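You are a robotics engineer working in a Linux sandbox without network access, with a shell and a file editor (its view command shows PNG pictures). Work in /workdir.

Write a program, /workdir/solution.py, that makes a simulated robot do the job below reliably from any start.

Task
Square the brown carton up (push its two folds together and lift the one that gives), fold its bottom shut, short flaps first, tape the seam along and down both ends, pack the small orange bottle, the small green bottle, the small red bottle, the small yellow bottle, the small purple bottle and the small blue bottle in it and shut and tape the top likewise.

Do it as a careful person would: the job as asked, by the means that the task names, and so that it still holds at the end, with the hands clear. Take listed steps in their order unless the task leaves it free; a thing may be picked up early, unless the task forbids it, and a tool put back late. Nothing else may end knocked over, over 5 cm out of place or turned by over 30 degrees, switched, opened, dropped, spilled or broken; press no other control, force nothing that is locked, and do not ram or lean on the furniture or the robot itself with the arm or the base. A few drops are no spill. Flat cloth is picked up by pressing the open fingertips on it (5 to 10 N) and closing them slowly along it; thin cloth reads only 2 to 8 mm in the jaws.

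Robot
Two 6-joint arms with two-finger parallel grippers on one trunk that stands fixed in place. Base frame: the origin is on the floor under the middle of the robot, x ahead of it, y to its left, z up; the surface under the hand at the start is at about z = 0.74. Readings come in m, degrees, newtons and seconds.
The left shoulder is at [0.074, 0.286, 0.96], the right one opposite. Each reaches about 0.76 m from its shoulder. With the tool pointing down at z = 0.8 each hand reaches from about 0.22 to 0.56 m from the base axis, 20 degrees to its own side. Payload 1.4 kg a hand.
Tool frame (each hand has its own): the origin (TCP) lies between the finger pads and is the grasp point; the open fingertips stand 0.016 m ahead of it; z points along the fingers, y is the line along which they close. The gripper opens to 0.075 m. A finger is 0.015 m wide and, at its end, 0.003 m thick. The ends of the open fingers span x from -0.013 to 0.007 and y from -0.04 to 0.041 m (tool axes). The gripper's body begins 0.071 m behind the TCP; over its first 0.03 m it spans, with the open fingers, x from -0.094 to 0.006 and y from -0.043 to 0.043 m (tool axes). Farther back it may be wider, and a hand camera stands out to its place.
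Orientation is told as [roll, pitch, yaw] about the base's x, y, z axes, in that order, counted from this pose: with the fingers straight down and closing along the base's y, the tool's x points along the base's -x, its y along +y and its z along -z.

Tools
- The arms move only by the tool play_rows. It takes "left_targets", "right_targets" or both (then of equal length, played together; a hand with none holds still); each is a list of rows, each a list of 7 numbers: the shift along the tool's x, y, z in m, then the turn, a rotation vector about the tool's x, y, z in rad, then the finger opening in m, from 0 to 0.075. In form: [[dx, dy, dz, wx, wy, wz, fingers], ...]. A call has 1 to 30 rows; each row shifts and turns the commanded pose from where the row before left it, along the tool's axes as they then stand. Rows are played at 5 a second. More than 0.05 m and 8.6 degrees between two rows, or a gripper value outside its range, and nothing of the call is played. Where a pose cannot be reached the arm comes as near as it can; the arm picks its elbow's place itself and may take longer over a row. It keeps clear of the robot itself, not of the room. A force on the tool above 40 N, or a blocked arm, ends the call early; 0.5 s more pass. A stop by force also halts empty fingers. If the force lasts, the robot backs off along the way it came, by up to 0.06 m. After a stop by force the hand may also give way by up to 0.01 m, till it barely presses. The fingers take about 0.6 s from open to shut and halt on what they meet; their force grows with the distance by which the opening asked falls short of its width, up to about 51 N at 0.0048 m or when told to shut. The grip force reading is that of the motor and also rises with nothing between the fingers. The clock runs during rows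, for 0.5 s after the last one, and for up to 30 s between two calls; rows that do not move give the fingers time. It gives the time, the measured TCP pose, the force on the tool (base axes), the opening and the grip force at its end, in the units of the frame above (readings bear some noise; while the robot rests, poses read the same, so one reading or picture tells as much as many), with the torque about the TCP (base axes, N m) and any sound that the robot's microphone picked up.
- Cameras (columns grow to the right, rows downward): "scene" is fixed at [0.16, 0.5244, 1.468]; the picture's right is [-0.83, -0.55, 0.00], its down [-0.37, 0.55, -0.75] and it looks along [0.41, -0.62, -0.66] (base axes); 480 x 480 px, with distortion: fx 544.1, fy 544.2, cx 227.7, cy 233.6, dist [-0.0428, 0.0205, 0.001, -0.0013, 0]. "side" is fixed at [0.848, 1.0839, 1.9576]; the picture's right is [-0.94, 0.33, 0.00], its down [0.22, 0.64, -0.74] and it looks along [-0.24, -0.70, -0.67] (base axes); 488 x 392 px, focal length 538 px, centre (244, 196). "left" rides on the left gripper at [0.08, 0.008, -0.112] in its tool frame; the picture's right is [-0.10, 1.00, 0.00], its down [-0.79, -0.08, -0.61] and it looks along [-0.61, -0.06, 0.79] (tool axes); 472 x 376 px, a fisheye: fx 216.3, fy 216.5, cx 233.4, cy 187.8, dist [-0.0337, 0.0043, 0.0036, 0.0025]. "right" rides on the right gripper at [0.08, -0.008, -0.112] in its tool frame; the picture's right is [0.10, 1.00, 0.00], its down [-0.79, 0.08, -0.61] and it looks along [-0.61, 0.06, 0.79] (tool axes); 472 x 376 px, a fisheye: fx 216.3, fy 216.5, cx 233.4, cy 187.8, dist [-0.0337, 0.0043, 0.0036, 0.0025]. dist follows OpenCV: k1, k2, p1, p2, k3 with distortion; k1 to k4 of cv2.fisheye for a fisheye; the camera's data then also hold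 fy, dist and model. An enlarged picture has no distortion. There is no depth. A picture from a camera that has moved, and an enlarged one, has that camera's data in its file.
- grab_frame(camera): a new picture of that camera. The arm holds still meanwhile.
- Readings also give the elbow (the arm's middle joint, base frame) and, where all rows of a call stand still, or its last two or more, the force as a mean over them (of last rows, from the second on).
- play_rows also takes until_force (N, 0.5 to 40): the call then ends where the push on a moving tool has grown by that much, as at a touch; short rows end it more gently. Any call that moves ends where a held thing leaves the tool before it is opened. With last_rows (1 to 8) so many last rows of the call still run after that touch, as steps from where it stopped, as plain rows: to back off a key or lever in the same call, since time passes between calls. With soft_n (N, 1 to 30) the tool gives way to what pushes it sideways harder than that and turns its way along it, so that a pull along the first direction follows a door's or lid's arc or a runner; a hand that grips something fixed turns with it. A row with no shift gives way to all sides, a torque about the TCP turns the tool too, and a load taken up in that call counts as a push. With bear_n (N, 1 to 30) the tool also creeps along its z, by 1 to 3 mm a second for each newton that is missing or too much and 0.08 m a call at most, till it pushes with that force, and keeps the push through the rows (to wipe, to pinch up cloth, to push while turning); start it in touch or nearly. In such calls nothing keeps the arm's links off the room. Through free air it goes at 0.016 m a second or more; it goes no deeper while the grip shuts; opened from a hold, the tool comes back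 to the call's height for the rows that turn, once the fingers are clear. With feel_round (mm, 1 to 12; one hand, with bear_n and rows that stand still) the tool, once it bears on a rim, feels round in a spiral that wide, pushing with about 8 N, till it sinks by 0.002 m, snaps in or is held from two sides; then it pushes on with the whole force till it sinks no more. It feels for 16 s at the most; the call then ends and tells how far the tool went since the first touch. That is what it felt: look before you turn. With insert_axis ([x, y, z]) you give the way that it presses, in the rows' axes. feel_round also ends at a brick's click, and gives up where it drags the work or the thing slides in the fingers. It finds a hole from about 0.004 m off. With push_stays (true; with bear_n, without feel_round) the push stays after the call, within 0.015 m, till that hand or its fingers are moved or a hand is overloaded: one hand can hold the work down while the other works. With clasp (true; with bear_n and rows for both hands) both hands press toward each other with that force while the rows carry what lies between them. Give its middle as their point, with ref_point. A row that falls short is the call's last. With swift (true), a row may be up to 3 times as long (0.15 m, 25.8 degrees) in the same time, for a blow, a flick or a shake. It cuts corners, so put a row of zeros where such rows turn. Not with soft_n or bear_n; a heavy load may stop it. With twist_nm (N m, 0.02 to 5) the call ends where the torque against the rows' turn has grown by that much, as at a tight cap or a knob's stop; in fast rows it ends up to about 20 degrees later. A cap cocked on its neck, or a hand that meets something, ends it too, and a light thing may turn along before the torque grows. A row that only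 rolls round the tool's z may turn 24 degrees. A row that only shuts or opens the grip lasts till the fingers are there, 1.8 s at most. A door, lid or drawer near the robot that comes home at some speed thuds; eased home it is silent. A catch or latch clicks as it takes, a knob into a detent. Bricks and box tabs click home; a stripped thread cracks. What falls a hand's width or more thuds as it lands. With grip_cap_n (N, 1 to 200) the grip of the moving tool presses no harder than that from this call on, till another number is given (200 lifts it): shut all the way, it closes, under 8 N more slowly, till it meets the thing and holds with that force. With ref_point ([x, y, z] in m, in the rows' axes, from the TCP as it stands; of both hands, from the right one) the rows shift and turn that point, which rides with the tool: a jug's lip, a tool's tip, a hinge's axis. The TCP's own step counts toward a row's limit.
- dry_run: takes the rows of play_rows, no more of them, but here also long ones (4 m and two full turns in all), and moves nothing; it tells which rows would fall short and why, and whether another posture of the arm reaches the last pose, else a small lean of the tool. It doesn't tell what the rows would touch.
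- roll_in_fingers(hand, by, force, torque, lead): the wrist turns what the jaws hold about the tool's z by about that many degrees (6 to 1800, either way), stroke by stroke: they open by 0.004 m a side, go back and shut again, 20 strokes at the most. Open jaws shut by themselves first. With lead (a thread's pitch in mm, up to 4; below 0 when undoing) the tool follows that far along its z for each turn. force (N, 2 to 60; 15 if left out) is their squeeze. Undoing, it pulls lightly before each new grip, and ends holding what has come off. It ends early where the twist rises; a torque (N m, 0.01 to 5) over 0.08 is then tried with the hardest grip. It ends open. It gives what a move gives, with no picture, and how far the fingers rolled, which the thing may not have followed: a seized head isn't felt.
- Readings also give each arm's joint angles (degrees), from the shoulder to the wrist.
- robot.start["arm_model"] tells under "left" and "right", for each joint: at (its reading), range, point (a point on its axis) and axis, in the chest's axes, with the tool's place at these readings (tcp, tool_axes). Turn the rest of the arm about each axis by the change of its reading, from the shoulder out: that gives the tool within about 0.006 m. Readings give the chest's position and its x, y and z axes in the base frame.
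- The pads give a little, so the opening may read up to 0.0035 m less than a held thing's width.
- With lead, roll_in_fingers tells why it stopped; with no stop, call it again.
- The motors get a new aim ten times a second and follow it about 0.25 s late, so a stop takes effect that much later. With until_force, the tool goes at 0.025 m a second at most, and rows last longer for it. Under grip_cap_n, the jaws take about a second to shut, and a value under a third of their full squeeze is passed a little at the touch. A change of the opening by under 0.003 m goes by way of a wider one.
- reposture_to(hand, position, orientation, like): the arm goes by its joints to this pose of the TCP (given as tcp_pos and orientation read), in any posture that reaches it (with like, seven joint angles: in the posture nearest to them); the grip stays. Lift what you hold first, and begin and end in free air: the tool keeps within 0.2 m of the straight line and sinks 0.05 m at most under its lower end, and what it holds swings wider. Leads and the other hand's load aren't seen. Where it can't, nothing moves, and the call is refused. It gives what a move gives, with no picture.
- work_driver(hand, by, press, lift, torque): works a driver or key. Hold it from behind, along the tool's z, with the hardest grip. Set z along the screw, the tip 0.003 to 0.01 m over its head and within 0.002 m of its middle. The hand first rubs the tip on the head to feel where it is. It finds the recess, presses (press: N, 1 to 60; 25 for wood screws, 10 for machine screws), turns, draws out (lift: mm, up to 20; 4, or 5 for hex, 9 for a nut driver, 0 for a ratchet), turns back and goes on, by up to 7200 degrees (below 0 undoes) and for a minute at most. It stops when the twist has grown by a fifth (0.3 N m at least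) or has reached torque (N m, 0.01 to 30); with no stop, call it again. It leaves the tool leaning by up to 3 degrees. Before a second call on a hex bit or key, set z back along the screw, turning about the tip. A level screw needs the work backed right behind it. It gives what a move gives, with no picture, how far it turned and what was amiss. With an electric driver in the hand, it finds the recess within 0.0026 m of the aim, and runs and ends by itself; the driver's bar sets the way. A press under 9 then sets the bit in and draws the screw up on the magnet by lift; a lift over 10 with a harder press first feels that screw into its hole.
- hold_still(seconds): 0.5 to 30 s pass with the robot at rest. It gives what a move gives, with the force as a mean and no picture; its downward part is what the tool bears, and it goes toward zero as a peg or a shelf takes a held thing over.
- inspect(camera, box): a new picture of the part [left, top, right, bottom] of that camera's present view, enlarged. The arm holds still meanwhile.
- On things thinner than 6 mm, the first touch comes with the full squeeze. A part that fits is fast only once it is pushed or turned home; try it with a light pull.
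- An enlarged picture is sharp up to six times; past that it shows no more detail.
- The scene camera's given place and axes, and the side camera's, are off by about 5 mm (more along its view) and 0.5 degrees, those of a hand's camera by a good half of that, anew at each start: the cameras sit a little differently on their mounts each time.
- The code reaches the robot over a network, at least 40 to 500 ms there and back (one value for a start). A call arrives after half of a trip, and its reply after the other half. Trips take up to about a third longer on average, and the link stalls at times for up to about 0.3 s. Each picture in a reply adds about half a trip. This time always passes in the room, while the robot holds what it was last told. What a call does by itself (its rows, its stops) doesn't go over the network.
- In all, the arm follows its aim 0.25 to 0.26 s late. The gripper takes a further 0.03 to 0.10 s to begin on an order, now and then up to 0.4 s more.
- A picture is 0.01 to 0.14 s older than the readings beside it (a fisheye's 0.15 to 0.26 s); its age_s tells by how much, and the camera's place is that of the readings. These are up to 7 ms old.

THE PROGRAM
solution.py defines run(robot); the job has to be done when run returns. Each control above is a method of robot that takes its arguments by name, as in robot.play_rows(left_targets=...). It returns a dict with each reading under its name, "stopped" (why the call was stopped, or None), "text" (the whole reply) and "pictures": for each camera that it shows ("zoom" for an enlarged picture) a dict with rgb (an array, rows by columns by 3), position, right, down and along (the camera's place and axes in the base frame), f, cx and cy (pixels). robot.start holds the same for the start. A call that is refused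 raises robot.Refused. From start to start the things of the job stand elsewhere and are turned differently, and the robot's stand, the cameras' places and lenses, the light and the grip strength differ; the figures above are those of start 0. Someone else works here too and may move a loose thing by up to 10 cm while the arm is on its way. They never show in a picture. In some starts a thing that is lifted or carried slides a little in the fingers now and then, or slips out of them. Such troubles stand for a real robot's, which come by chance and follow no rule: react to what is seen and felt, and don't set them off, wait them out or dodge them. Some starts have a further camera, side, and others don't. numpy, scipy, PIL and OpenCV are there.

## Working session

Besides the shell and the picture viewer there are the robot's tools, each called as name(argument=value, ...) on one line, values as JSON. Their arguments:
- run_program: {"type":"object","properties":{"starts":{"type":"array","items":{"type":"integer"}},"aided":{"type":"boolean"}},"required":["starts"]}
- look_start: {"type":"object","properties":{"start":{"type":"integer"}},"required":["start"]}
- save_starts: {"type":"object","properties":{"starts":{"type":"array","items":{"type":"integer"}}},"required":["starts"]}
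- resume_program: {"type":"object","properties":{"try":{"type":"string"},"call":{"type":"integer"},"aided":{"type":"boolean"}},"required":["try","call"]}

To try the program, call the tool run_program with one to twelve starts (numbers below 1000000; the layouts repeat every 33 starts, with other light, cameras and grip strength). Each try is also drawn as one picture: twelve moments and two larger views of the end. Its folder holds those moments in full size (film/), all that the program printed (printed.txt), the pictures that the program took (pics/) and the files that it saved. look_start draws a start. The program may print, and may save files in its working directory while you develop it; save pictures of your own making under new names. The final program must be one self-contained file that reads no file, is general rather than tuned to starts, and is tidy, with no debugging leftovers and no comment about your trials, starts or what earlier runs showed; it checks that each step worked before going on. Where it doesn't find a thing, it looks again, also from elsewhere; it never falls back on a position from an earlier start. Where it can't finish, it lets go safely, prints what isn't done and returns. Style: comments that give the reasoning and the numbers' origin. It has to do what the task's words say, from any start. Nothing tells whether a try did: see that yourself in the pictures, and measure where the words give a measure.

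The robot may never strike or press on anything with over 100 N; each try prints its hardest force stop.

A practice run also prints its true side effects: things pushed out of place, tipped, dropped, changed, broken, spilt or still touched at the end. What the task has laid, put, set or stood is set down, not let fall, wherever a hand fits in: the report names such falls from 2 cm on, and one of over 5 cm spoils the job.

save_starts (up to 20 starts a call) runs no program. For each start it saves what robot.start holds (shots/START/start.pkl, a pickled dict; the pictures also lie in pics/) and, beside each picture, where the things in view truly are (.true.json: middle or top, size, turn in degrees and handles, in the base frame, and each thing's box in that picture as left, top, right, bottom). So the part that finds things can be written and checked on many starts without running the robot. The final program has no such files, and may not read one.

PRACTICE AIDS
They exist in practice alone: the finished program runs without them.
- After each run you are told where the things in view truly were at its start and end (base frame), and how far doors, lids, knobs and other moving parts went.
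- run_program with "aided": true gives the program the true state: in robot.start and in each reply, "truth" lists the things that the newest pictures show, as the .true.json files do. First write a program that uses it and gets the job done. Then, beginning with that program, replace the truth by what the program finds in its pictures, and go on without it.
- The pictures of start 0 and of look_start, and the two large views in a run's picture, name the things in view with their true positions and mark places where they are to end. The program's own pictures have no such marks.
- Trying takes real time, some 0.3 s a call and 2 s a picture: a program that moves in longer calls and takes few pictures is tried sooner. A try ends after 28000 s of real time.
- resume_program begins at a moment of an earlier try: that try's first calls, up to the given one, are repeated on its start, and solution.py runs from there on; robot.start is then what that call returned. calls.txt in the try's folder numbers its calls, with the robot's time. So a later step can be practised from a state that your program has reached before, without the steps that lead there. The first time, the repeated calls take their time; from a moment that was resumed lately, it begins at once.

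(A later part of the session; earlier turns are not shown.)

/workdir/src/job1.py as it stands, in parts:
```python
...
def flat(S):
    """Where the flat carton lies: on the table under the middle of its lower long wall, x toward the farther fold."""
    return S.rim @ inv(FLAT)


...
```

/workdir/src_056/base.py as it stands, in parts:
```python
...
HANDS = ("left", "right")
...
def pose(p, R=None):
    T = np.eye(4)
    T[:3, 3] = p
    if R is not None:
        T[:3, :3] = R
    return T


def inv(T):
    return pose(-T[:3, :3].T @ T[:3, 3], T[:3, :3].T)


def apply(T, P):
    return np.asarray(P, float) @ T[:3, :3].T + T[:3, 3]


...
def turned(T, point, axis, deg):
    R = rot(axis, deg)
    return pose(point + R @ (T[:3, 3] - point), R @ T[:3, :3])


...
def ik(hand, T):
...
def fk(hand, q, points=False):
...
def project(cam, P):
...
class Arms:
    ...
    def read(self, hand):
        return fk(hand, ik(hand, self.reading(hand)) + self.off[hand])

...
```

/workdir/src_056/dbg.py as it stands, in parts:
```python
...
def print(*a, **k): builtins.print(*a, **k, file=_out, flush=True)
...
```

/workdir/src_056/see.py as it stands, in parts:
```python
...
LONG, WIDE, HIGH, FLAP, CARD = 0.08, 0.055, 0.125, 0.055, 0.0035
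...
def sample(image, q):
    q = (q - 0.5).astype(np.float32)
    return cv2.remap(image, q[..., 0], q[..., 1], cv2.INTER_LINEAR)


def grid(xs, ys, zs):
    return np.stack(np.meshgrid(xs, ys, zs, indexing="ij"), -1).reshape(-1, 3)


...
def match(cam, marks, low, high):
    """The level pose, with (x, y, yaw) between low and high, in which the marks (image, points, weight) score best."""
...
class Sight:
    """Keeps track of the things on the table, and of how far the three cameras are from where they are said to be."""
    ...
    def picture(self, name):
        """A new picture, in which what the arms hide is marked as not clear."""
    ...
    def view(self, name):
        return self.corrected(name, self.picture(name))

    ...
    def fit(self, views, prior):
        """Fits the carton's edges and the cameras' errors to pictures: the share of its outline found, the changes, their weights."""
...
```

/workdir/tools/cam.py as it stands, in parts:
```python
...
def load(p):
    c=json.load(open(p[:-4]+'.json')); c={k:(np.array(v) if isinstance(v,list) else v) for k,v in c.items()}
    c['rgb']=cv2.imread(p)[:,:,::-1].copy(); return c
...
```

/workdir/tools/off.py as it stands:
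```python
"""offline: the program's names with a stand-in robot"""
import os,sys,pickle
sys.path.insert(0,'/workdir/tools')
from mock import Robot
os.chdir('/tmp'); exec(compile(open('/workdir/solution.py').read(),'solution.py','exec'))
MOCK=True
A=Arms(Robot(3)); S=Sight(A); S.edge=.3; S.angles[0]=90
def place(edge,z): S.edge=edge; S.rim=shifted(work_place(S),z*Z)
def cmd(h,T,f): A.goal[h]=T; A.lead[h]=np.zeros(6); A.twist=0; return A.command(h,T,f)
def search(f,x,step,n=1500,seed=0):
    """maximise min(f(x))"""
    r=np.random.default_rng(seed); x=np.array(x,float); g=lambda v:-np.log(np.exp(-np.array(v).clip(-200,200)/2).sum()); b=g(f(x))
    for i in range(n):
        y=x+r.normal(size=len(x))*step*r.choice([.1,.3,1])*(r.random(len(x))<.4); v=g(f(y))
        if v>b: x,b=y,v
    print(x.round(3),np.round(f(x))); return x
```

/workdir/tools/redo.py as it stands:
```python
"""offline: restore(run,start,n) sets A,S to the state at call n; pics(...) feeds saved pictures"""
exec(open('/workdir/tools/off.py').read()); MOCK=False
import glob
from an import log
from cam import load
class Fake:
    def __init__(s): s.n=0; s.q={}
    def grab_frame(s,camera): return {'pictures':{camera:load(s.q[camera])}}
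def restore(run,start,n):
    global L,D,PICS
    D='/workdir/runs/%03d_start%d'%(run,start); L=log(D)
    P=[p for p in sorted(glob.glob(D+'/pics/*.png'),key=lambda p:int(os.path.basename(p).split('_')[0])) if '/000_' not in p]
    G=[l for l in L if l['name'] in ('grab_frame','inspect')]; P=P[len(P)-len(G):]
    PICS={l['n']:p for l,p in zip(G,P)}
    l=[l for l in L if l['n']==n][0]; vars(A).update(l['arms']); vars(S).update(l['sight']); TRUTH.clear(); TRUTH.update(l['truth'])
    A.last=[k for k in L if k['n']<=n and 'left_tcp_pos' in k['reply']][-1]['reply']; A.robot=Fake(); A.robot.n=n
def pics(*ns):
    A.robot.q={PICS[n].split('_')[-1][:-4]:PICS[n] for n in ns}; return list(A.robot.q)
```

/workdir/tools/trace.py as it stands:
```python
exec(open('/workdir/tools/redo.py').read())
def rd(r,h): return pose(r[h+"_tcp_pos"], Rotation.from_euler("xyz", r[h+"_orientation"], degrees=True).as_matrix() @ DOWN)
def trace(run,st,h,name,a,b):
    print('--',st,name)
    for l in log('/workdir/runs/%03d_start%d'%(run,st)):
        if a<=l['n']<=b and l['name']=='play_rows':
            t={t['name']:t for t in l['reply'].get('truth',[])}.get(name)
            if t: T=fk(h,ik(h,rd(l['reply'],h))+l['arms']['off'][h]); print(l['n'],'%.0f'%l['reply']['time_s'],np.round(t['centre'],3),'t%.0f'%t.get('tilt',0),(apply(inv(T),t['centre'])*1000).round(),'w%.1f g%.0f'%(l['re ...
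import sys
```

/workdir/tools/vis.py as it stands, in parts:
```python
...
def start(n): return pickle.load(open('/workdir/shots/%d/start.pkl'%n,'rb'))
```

View /workdir/v/a.png

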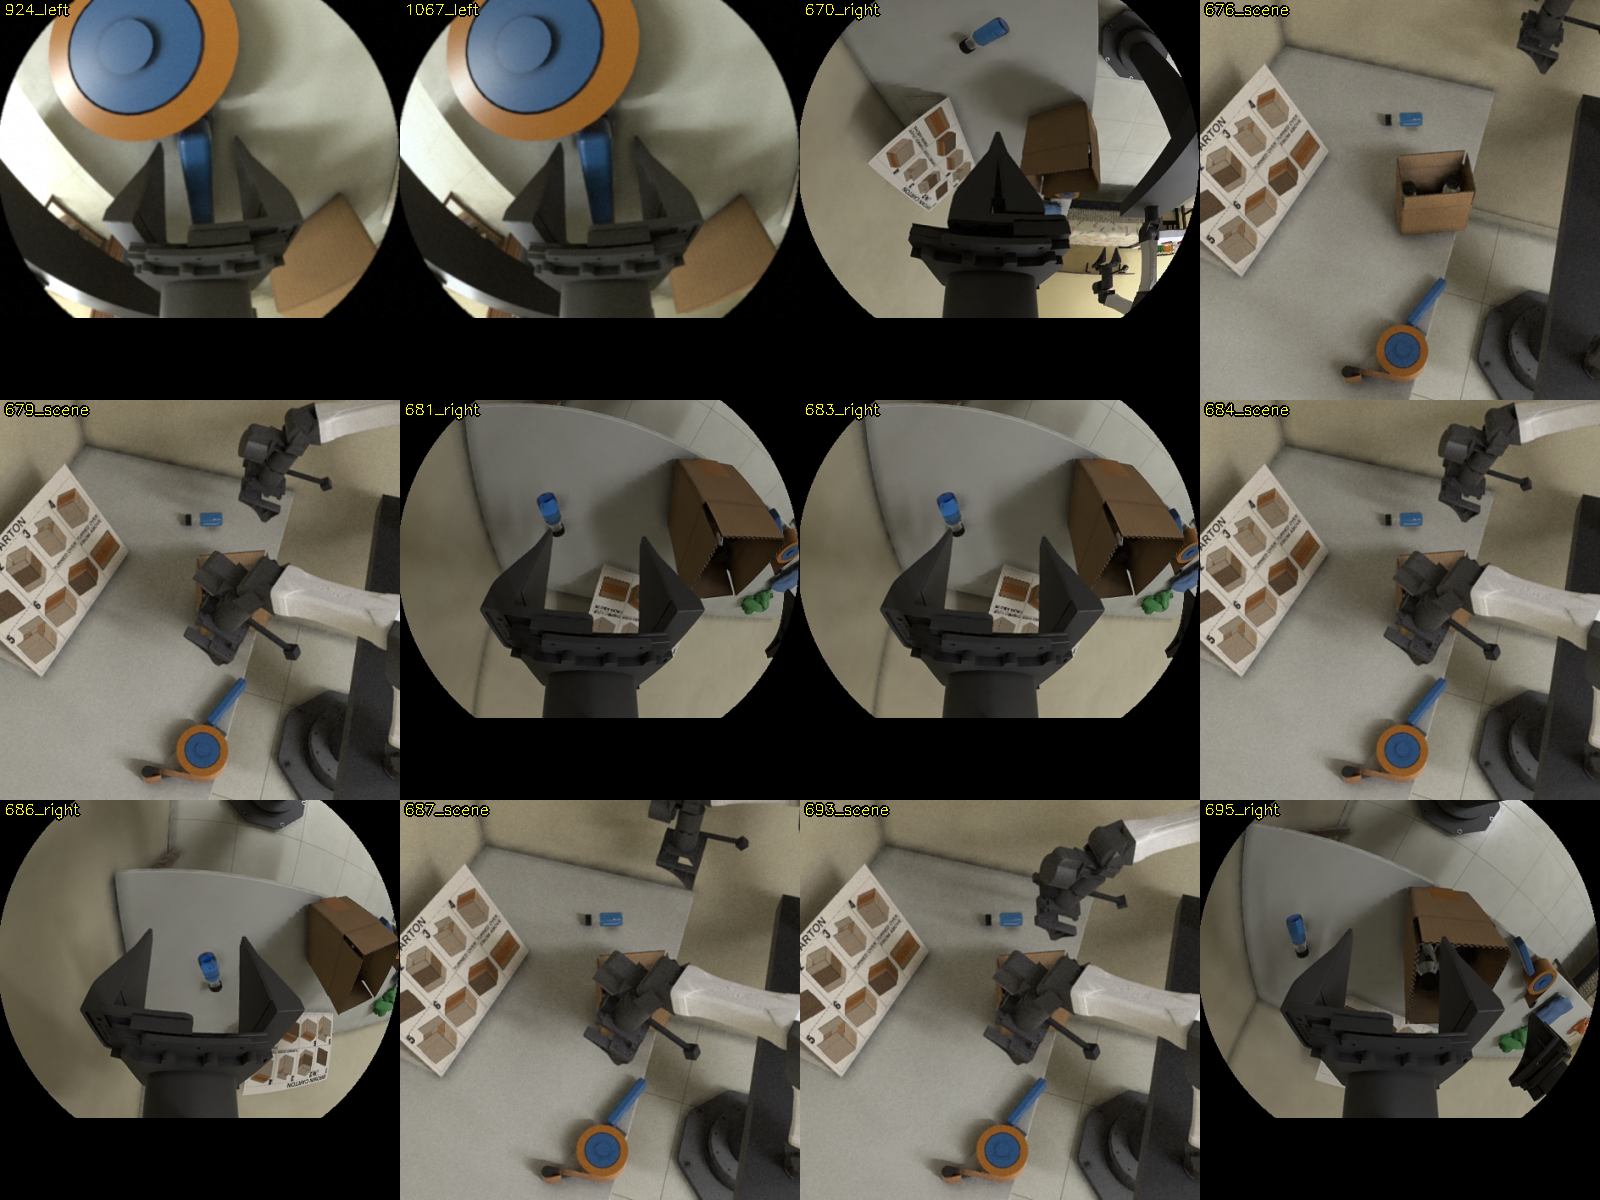

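```bash
cd /workdir/tools; cat > /tmp/p14.py <<'E'
exec(open('/workdir/tools/trace.py').read())
for st,ns in ((22,range(872,879)),(22,range(1017,1020)),(7,range(721,723))):
  for l in log('/workdir/runs/056_start%d'%st):
    if l['n'] in ns and l['name']=='play_rows':
        for h in HANDS:
            rows=l['args'].get(h+'_targets')
            if rows:
                T=l['arms']['cmd'][h]; q0=ik(h,T); qs=[]
                for r in rows: T=T@pose(r[:3],Rotation.from_rotvec(r[3:6]).as_matrix()); qs.append(ik(h,T))
                print(l['n'],h,len(rows),q0.round(),np.min(qs,0).round(),np.max(qs,0).round(),l['reply'][h+'_joint angles'],[t[:140] for t in l['reply']['text'].split('\n') if 'reach' in t or 'allow' in t])
st=pickle.load(open('/workdir/shots/22/start.pkl','rb')); print([j['range'] for j in st['arm_model']['left']['joints']] if 'joints' in st['arm_model']['left'] else st['arm_model']['left'].keys())
E
python3 - < /tmp/p14.py
```

```text
872 right 17 [ 33.  22.  87.  50.  68. -57.] [-16. -10.  89.  50.  70. -55.] [ 31.  21. 110.  65.  88. -24.] [-15.9, -8.5, 0.0, 109.4, 64.7, 87.9, -24.4] ["right joints allow a turn about the tool's z of: [150.0, -90.0]"]
873 left 30 [  7.  48.  81. -47.  28.  18.] [  6.   1.  67. -41.  28. -96.] [ 18.  45. 139.  43.  96.  19.] [18.0, 10.6, 0.0, 138.9, 28.9, 92.3, -94.1] ["left joints allow a turn about the tool's z of: [20.0, -230.0]"]
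874 left 3 [ 18.  11. 139.  27.  96. -95.] [ 18.  12. 140.  24.  96. -95.] [ 18.  13. 140.  25.  96. -95.] [18.0, 12.3, 0.0, 139.9, 25.1, 92.8, -94.1] ["left joints allow a turn about the tool's z of: [20.0, -230.0]"]
875 left 7 [ 18.  13. 140.  24.  96. -95.] [ 18.  14. 140.  18.  95. -97.] [ 18.  19. 142.  23.  96. -97.] [17.9, 17.4, 0.0, 141.2, 18.0, 96.7, -95.7] ["left joints allow a turn about the tool's z of: [20.0, -230.0]"]
876 left 1 [ 18.  19. 142.  18.  95. -97.] [ 15.  18. 141.  19.  93. -99.] [ 15.  18. 141.  19.  93. -99.] [16.1, 17.3, 0.0, 141.3, 18.1, 96.5, -98.0] ["left joints allow a turn about the tool's z of: [10.0, -230.0]"]
877 left 1 [ 15.  18. 141.  19.  93. -99.] [ 15.  18. 141.  19.  93. -99.] [ 15.  18. 141.  19.  93. -99.] [16.1, 17.3, 0.0, 141.2, 18.0, 96.8, -98.0] ["left hand out of reach, approached as far as the arm can: row 1 (row 1: the arm can't take that pose from this posture; short by 0.0 m and 4", "left joints allow a turn about the tool's z of: [10.0, -230.0]"]
1017 left 7 [ 17.  11. 138.  27.  98. -99.] [ 17.  14. 139.  19.  96. -98.] [ 17.  19. 140.  25.  97. -98.] [17.8, 17.7, 0.0, 141.3, 18.1, 96.4, -95.4] ["left joints allow a turn about the tool's z of: [20.0, -230.0]"]
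1018 left 1 [ 17.  19. 140.  19.  96. -98.] [  14.   18.  140.   20.   94. -100.] [  14.   18.  140.   20.   94. -100.] [16.3, 17.7, 0.0, 141.4, 18.0, 96.3, -96.7] ["left joints allow a turn about the tool's z of: [10.0, -230.0]"]
1019 left 1 [  14.   18.  140.   20.   94. -100.] [  14.   18.  140.   20.   94. -100.] [  14.   18.  140.   20.   94. -100.] [16.4, 17.6, 0.0, 141.3, 18.2, 96.6, -96.7] ["left hand out of reach, approached as far as the arm can: row 1 (row 1: the arm can't take that pose from this posture; short by 0.0 m and 3", "left joints allow a turn about the tool's z of: [20.0, -230.0]"]
721 left 6 [17. 20. 88. 53. 95. 10.] [17. 16. 82. 56. 95. 10.] [18. 17. 86. 62. 96. 11.] [17.4, 17.0, 0.0, 82.7, 62.0, 95.0, 9.9] ["left joints allow a turn about the tool's z of: [130.0, -110.0]"]
722 right 7 [30. 34. 63. 78. 93.  8.] [30. 34. 51. 80. 94.  8.] [30. 36. 61. 88. 94.  8.] [29.1, 36.5, 0.0, 51.3, 87.2, 92.8, 9.2] ['right hand out of reach, approached as far as the arm can: row 6 (row 6: joint 4 at its end (1 is at the shoulder); short by 0.005 m and 0.0', "right joints allow a turn about the tool's z of: [110.0, -130.0]"]
dict_keys(['at', 'range', 'point', 'axis', 'slides', 'tcp', 'tool_axes'])
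```

```bash
cd /workdir; tools/o 56 17 "heard $" 170 | head -24 | grep -v "^ >" ; cd tools; cat > /tmp/p15.py <<'E'
exec(open('/workdir/tools/redo.py').read())
restore(56,4,9); names=pics(10,11,12); S.scene_off=np.zeros(6); S.doubt=Sight(A).doubt; A.things=S.things
views={n:S.picture(n) for n in names}; r0=S.rim
prior=np.linalg.inv(np.diag(np.r_[2,2,0,0,0,6,np.zeros(9),np.full(6,.6),np.full(12,1.6)]**2+1e-6))
for a in (0,90):
    S.rim=r0; S.rim=turned(r0,apply(flat(S),WIDE*X),Z,a); s,x,*_=S.fit(views,prior); print(a,round(s,2),(x@prior@x).round(),(x[15:]@prior[15:,15:]@x[15:]).round(),x[:2].round(1))
E
python3 - < /tmp/p15.py
```

```text
 heard 
 refind None .92 .91
 refind None .92 .93
 refind None .92 .93
 look#820 sr q0.92 K(.433 .034 .869; -175) 93 90 90 82 86 90 90 90 90 err(-2 -1 2; 0) [-.2 -.1 -1.1 1.7 -.3 -5.2]
Trouble: the strip of tape is broken or too short.
end #820 | l e(-1 -20 -11; -7 0 1) F(.7 -.2 -.5) w74.8 | r e(-7 0 -2; 0 1 -1) F(.0 .5 1.0) w74.8 | C [.427 .091 .804] y5 t90 bT52 W88 lT88
 refind None .95 .95
 refind None .95 .95
 refind None .95 .95
 refind None .95 .94
 look#829 s q0.95 K(.433 .034 .869; -174) 92 84 89 50 52 90 90 90 90 err(-2 -1 2; 1)
 look#834 slr q0.84 K(.431 .034 .869; -175) 93 83 83 66 61 90 90 90 90 err(-3 -1 2; 0) [ .9 .5 -.8 1.8 3. 2.5] [-.4 . -1.4 2.1 -.5 -5.6]
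 spot#836 right
 look#840 sr q0.92 K(.433 .034 .869; -175) 93 82 82 64 60 90 90 90 90 err(-2 -1 2; 0) [-.2 -.1 -1.1 1.3 -.2 -5.5]
 look#846 slr q0.87 K(.433 .034 .869; -174) 93 82 83 62 57 90 90 90 90 err(-2 -1 2; 1) [ .7 .4 -.9 1.6 2.9 2.6] [-.2 .8 -1.4 1.7 .3 -4.9]
clasped #849 | l e(-1 -1 2; -1 0 -1) F(-2.9 4.6 .2) w74.8 | r e(-3 0 1; 0 0 1) F(-1.9 -5.5 .6) | C [.427 .091 .804] y5 t90 bB90 bT52 W88 fB90 fT52 lT88 rT88
rolled #853 | l e(3 -1 3; -1 -1 0) F(-.9 7.6 3.1) w74.8 | r e(1 0 0; 0 0 0) F(.5 -3.6 .4) | C [.418 .06 .804] y24 t90 bB90 bT52 W88 fB90 fT52 lT88 rT88
 refind None .87 .86
 look#858 slr q0.87 K(.441 .008 .869; -156) 92 82 83 61 55 90 90 90 90 err(-2 -1 2; 0) [ .7 .5 -.8 1.9 2.8 2.4] [-.1 1.2 -1.3 1.4 -.6 -4.1]
 look#860 r q0.89 K(.442 .012 .868; -157) 93 82 84 57 51 90 90 90 90 err(-1 3 2; -1) [-.1 .8 -1.5 1.7 -.3 -4. ]
ready 3 #864 | l e(-2 2 -3; 0 1 0) F(1.1 -.9 -.7) w74.8 | r e(0 1 3; 1 0 0) F(-.1 -.3 1.0) | C [.418 .06 .804] y24 t90 bT52 W88 fB90 fT52 lB90 lT88 rT88
 look#867 r q0.89 K(.445 .014 .869; -156) 94 82 85 90 50 90 90 90 90 err(1 4 2; 0) [-. .6 -1.5 1.1 -.4 -4.2]
fold 85 87 [17. 44.] #867 | l e(-2 2 -3; 0 1 0) F(2.0 -1.3 -.5) w74.8 | r e(-2 -3 -4; -1 1 0) F(-1.6 -1.2 4.1) | C [.418 .06 .804] y24 t90 bB90 bT90 W88 fB90 fT52 lT90 rT
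0 0.77 24.0 20.0 [-3.6  2.6]
90 0.95 16.0 14.0 [-2.2  1.8]
```

```bash
cd /workdir/tools; cat > /tmp/p16.py <<'E'
exec(open('/workdir/tools/redo.py').read())
import re
for st in (1,5,7,9,12,17,22):
    t=open('/workdir/runs/056_start%d/out.txt'%st).read()
    for n in [int(a) for a in re.findall(r'   heard [rS]*\n(?:.*refind.*\n)*  look#(\d+)',t)]:
        restore(56,st,n+1); names=pics(n-1,n); cam=S.view('scene')
        P = grid(np.linspace(-0.07, 0.07, 8), (-0.044, -0.007, 0.007, 0.044), CARD)
        c = sample(cam["colour"], project(cam, apply(S.rim, P)).reshape(8, 4, 2))
        print(st,n,np.median(c[:,::3]).round(2),(c[:,1:3].min(1)/np.median(c[:,::3])).round(1))
E
python3 - < /tmp/p16.py
```

```text
1 373 0.33 [2.6 2.5 2.5 2.5 2.5 2.5 2.5 2.5]
1 828 0.34 [2.5 2.5 2.5 2.5 2.4 2.5 2.5 2.5]
5 408 0.33 [2.7 2.7 2.7 2.6 2.6 2.7 2.6 2.6]
5 873 0.34 [2.7 2.6 2.7 2.7 2.6 2.6 2.6 2.6]
7 431 0.31 [2.6 2.6 2.7 2.6 2.8 2.7 2.8 2.7]
9 405 0.34 [2.7 2.7 2.7 2.7 2.7 2.7 2.7 2.6]
9 859 0.34 [2.6 2.6 2.7 2.7 2.7 2.6 2.7 2.6]
12 392 0.33 [2.5 2.6 2.5 2.6 2.5 2.5 2.4 2.5]
12 834 0.34 [2.6 2.6 2.6 2.6 2.6 2.5 2.5 2.5]
17 387 0.33 [2.7 2.7 2.7 2.7 2.7 2.6 2.7 2.6]
17 820 0.37 [0.8 0.8 0.8 0.7 0.8 0.8 0.8 0.9]
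17 979 0.34 [2.7 2.7 2.6 2.6 2.6 2.6 2.6 2.6]
22 407 0.34 [2.4 2.4 2.5 2.5 2.5 2.5 2.5 2.5]
22 1127 0.35 [2.3 2.4 2.3 2.4 2.3 2.3 2.3 2.3]
```

```bash
cd /workdir; python3 - <<'E'
import re,glob,numpy as np
for d in sorted(glob.glob('runs/05[56]_start*')):
    t=open(d+'/out.txt').read().split('\n'); o=[]; cy=None
    for l in t:
        m=re.search(r'C \[.*?\] y(-?\d+)',l)
        if m: cy=int(m[1])
        m=re.match(r'roll \[(.*?)\] #(\d+).*G .* y(-?\d+) t(\d+)',l)
        if m:
            p=[float(a) for a in m[1].split()]
            if p[0]<-85 and -40<p[2]<-20:
                y,tt=int(m[3]),int(m[4]); az=y-np.degrees(np.arcsin(np.clip(1/np.tan(np.radians(tt))/np.tan(np.radians(24)),-1,1)))
                o.append('t%d skew%.0f'%(tt,(az-cy+90)%180-90))
    print(d[5:],o)
E
```

```text
055_start26 ['t90 skew0', 't92 skew-1']
055_start3 ['t92 skew-2']
055_start5 []
055_start7 ['t84 skew40']
056_start1 ['t95 skew1', 't91 skew-1']
056_start12 ['t95 skew-2', 't91 skew-1']
056_start17 ['t96 skew-1', 't91 skew-2']
056_start22 ['t97 skew-1', 't96 skew-3', 't91 skew-2', 't93 skew-0']
056_start4 []
056_start5 ['t100 skew1', 't94 skew-1']
056_start7 ['t98 skew0']
056_start9 ['t97 skew0', 't92 skew-3']
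```

```bash
cd /workdir/tools; cat > /tmp/p17.py <<'E'
exec(open('/workdir/tools/trace.py').read())
import re
for d in sorted(glob.glob('/workdir/runs/05[56]_start*')):
    t=open(d+'/out.txt').read(); L={l['n']:l for l in log(d)}
    offs=np.array([l['arms']['off']['left'] for l in L.values() if l['name']=='grab_frame' and l['args']['camera']=='left' and not l['arms']['push']['left'].any()])
    for m in re.finditer(r'roll \[(.*?)\] #(\d+).*G .* y(-?\d+) t(\d+)',t):
        p=[float(a) for a in m[1].split()]
        if p[0]<-85 and -40<p[2]<-20:
            l=L[int(m[2])]; T=rd(l['reply'],'left'); off=l['arms']['off']['left']; U=fk('left',ik('left',T)+off); V=fk('left',ik('left',T)+np.median(offs,0))
            tt=l['truth']['blue tape gun']['tilt']; f=lambda T:tt-np.degrees(np.arccos(-T[2,2]))
            print(d[-11:],m[2],'raw %.1f est %.1f med %.1f'%(f(T),f(U),f(V)),off.round(1),np.median(offs,0).round(1))
E
python3 - < /tmp/p17.py
```

```text
055_start26 314 raw -3.6 est -0.0 med -0.3 [-0.5  0.6 -0.2  3.2  0.2 -2. ] [-0.8  0.5 -0.4  3.2  0.2 -2.1]
055_start26 851 raw -3.4 est 0.2 med -0.1 [-0.9  0.4 -0.5  3.7  0.1 -1.9] [-0.8  0.5 -0.4  3.2  0.2 -2.1]
/055_start3 325 raw -0.4 est 1.7 med 1.0 [-1.2  0.6 -1.5  3.  -0.3  1.8] [-1.5  0.5 -0.9  1.8 -0.3  1.8]
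/055_start7 556 raw -1.6 est -0.3 med -1.0 [ 1.  -0.1 -0.   1.5  1.  -2.9] [ 0.7 -0.1  0.   0.7  0.3 -2.9]
/056_start1 319 raw -1.4 est -0.6 med -1.1 [ 1.5 -0.5  0.5  0.9  1.9  2.3] [ 1.1 -0.5  0.6  0.3  1.8  1.7]
/056_start1 773 raw -0.9 est -0.4 med -0.6 [ 1.2 -1.3  0.6  1.1  1.6  1.6] [ 1.1 -0.5  0.6  0.3  1.8  1.7]
056_start12 346 raw -2.2 est 0.4 med -0.4 [-0.6  1.1 -1.   2.4  1.3 -0.4] [-0.8  0.4 -0.4  1.7  0.8 -0.3]
056_start12 788 raw -1.8 est -0.0 med -0.0 [-1.2 -0.2 -0.3  2.3  0.8 -0.2] [-0.8  0.4 -0.4  1.7  0.8 -0.3]
056_start17 338 raw -3.1 est -1.4 med -1.7 [ 0.9  0.8 -1.2  2.1  3.2  2.3] [ 0.6  0.5 -0.8  1.8  2.9  2.5]
056_start17 926 raw -2.3 est -0.8 med -0.9 [ 0.6  0.3 -1.   2.3  2.9  2.5] [ 0.6  0.5 -0.8  1.8  2.9  2.5]
056_start22 354 raw -2.0 est 0.8 med -0.2 [-0.5 -0.4  0.4  3.1 -2.7 -2.4] [-1.1 -0.8  0.3  2.5 -3.1 -2.7]
056_start22 833 raw 1.9 est 4.6 med 4.0 [-1.1 -0.8  0.3  3.2 -3.1 -2.7] [-1.1 -0.8  0.3  2.5 -3.1 -2.7]
056_start22 975 raw -2.9 est -0.2 med -0.9 [-0.9 -0.9  0.1  3.4 -3.3 -2.6] [-1.1 -0.8  0.3  2.5 -3.1 -2.7]
056_start22 1074 raw -2.3 est 0.0 med -0.3 [-1.2 -0.9 -0.2  3.4 -3.3 -2.6] [-1.1 -0.8  0.3  2.5 -3.1 -2.7]
/056_start5 353 raw 6.0 est 3.5 med 2.9 [ 1.8 -0.8  0.8 -2.5  0.7  3.6] [ 1.2 -1.3  1.2 -3.  -0.2  3.1]
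/056_start5 821 raw 2.6 est -0.4 med -0.5 [ 1.5 -1.8  1.4 -2.7 -0.3  3.7] [ 1.2 -1.3  1.2 -3.  -0.2  3.1]
/056_start7 384 raw -2.3 est -0.5 med -1.6 [ 0.9  0.2 -0.7  2.3  0.5 -3.4] [ 0.5 -0.1 -0.1  0.9  0.5 -3.1]
/056_start9 356 raw 2.8 est 0.5 med 0.1 [ 2.1  0.3 -0.9 -1.8  1.2 -2.9] [ 1.6 -0.3 -0.4 -2.2  1.2 -2.3]
/056_start9 809 raw 2.9 est 0.0 med 0.1 [ 1.6 -0.7 -0.4 -1.8  0.9 -2.3] [ 1.6 -0.3 -0.4 -2.2  1.2 -2.3]
```

```bash
cd /workdir/tools; cat > /tmp/p18.py <<'E'
exec(open('/workdir/tools/trace.py').read())
import re
for d in sorted(glob.glob('/workdir/runs/056_start*')):
    t=open(d+'/out.txt').read(); L={l['n']:l for l in log(d)}
    def c(n):
        l=L[n]; T=fk('left',ik('left',rd(l['reply'],'left'))+l['arms']['off']['left']); return (apply(inv(T),l['truth']['blue tape gun']['centre'])*1000).round()
    for m in re.finditer(r'lifted #(\d+)[^\n]*\n(?:  [^\n]*\n)*roll \[(.*?)\] #(\d+)',t):
        print(d[-7:],c(int(m[1])-1),c(int(m[1])),c(int(m[3])))
E
python3 - < /tmp/p18.py
```

```text
_start1 [ 52. -12.  -1.] [ 53. -13.   0.] [ 51. -15.   1.]
_start1 [ 50. -14.  -3.] [ 50. -13.  -1.] [ 53. -17.  -2.]
start12 [44. -9. -2.] [ 42. -11.   1.] [ 44. -26.  -2.]
start12 [43. -7. -1.] [42. -8.  0.] [ 47. -29.  -3.]
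start17 [ 45. -15.  -3.] [ 45. -15.  -0.] [ 51. -21.  -6.]
start17 [ 47. -14.  -3.] [ 47. -14.  -0.] [ 56. -24.  27.]
start17 [ 46. -14.  -3.] [ 46. -15.   1.] [ 51. -21.  -7.]
start22 [56. -7. -2.] [54. -7.  2.] [ 53. -16.  -1.]
start22 [53. -7. -2.] [53. -8.  1.] [ 53. -20.  -0.]
start22 [55. -8. -1.] [55. -8.  0.] [ 55. -18.  -7.]
start22 [ 56. -10.  -2.] [ 54. -10.   0.] [ 58. -21. -10.]
_start5 [ 55. -29.  -3.] [ 54. -30.  -1.] [ 47. -22.  -6.]
_start5 [ 56. -30.  -3.] [ 55. -30.  -2.] [ 52. -23. -11.]
_start7 [ 50. -14.  -3.] [ 49. -15.  -1.] [ 52. -20.  -5.]Traceback (most recent call last):
  File "<stdin>", line 8, in <module>
  File "<stdin>", line 6, in c
  File "<string>", line 2, in rd
KeyError: 'left_tcp_pos'
```

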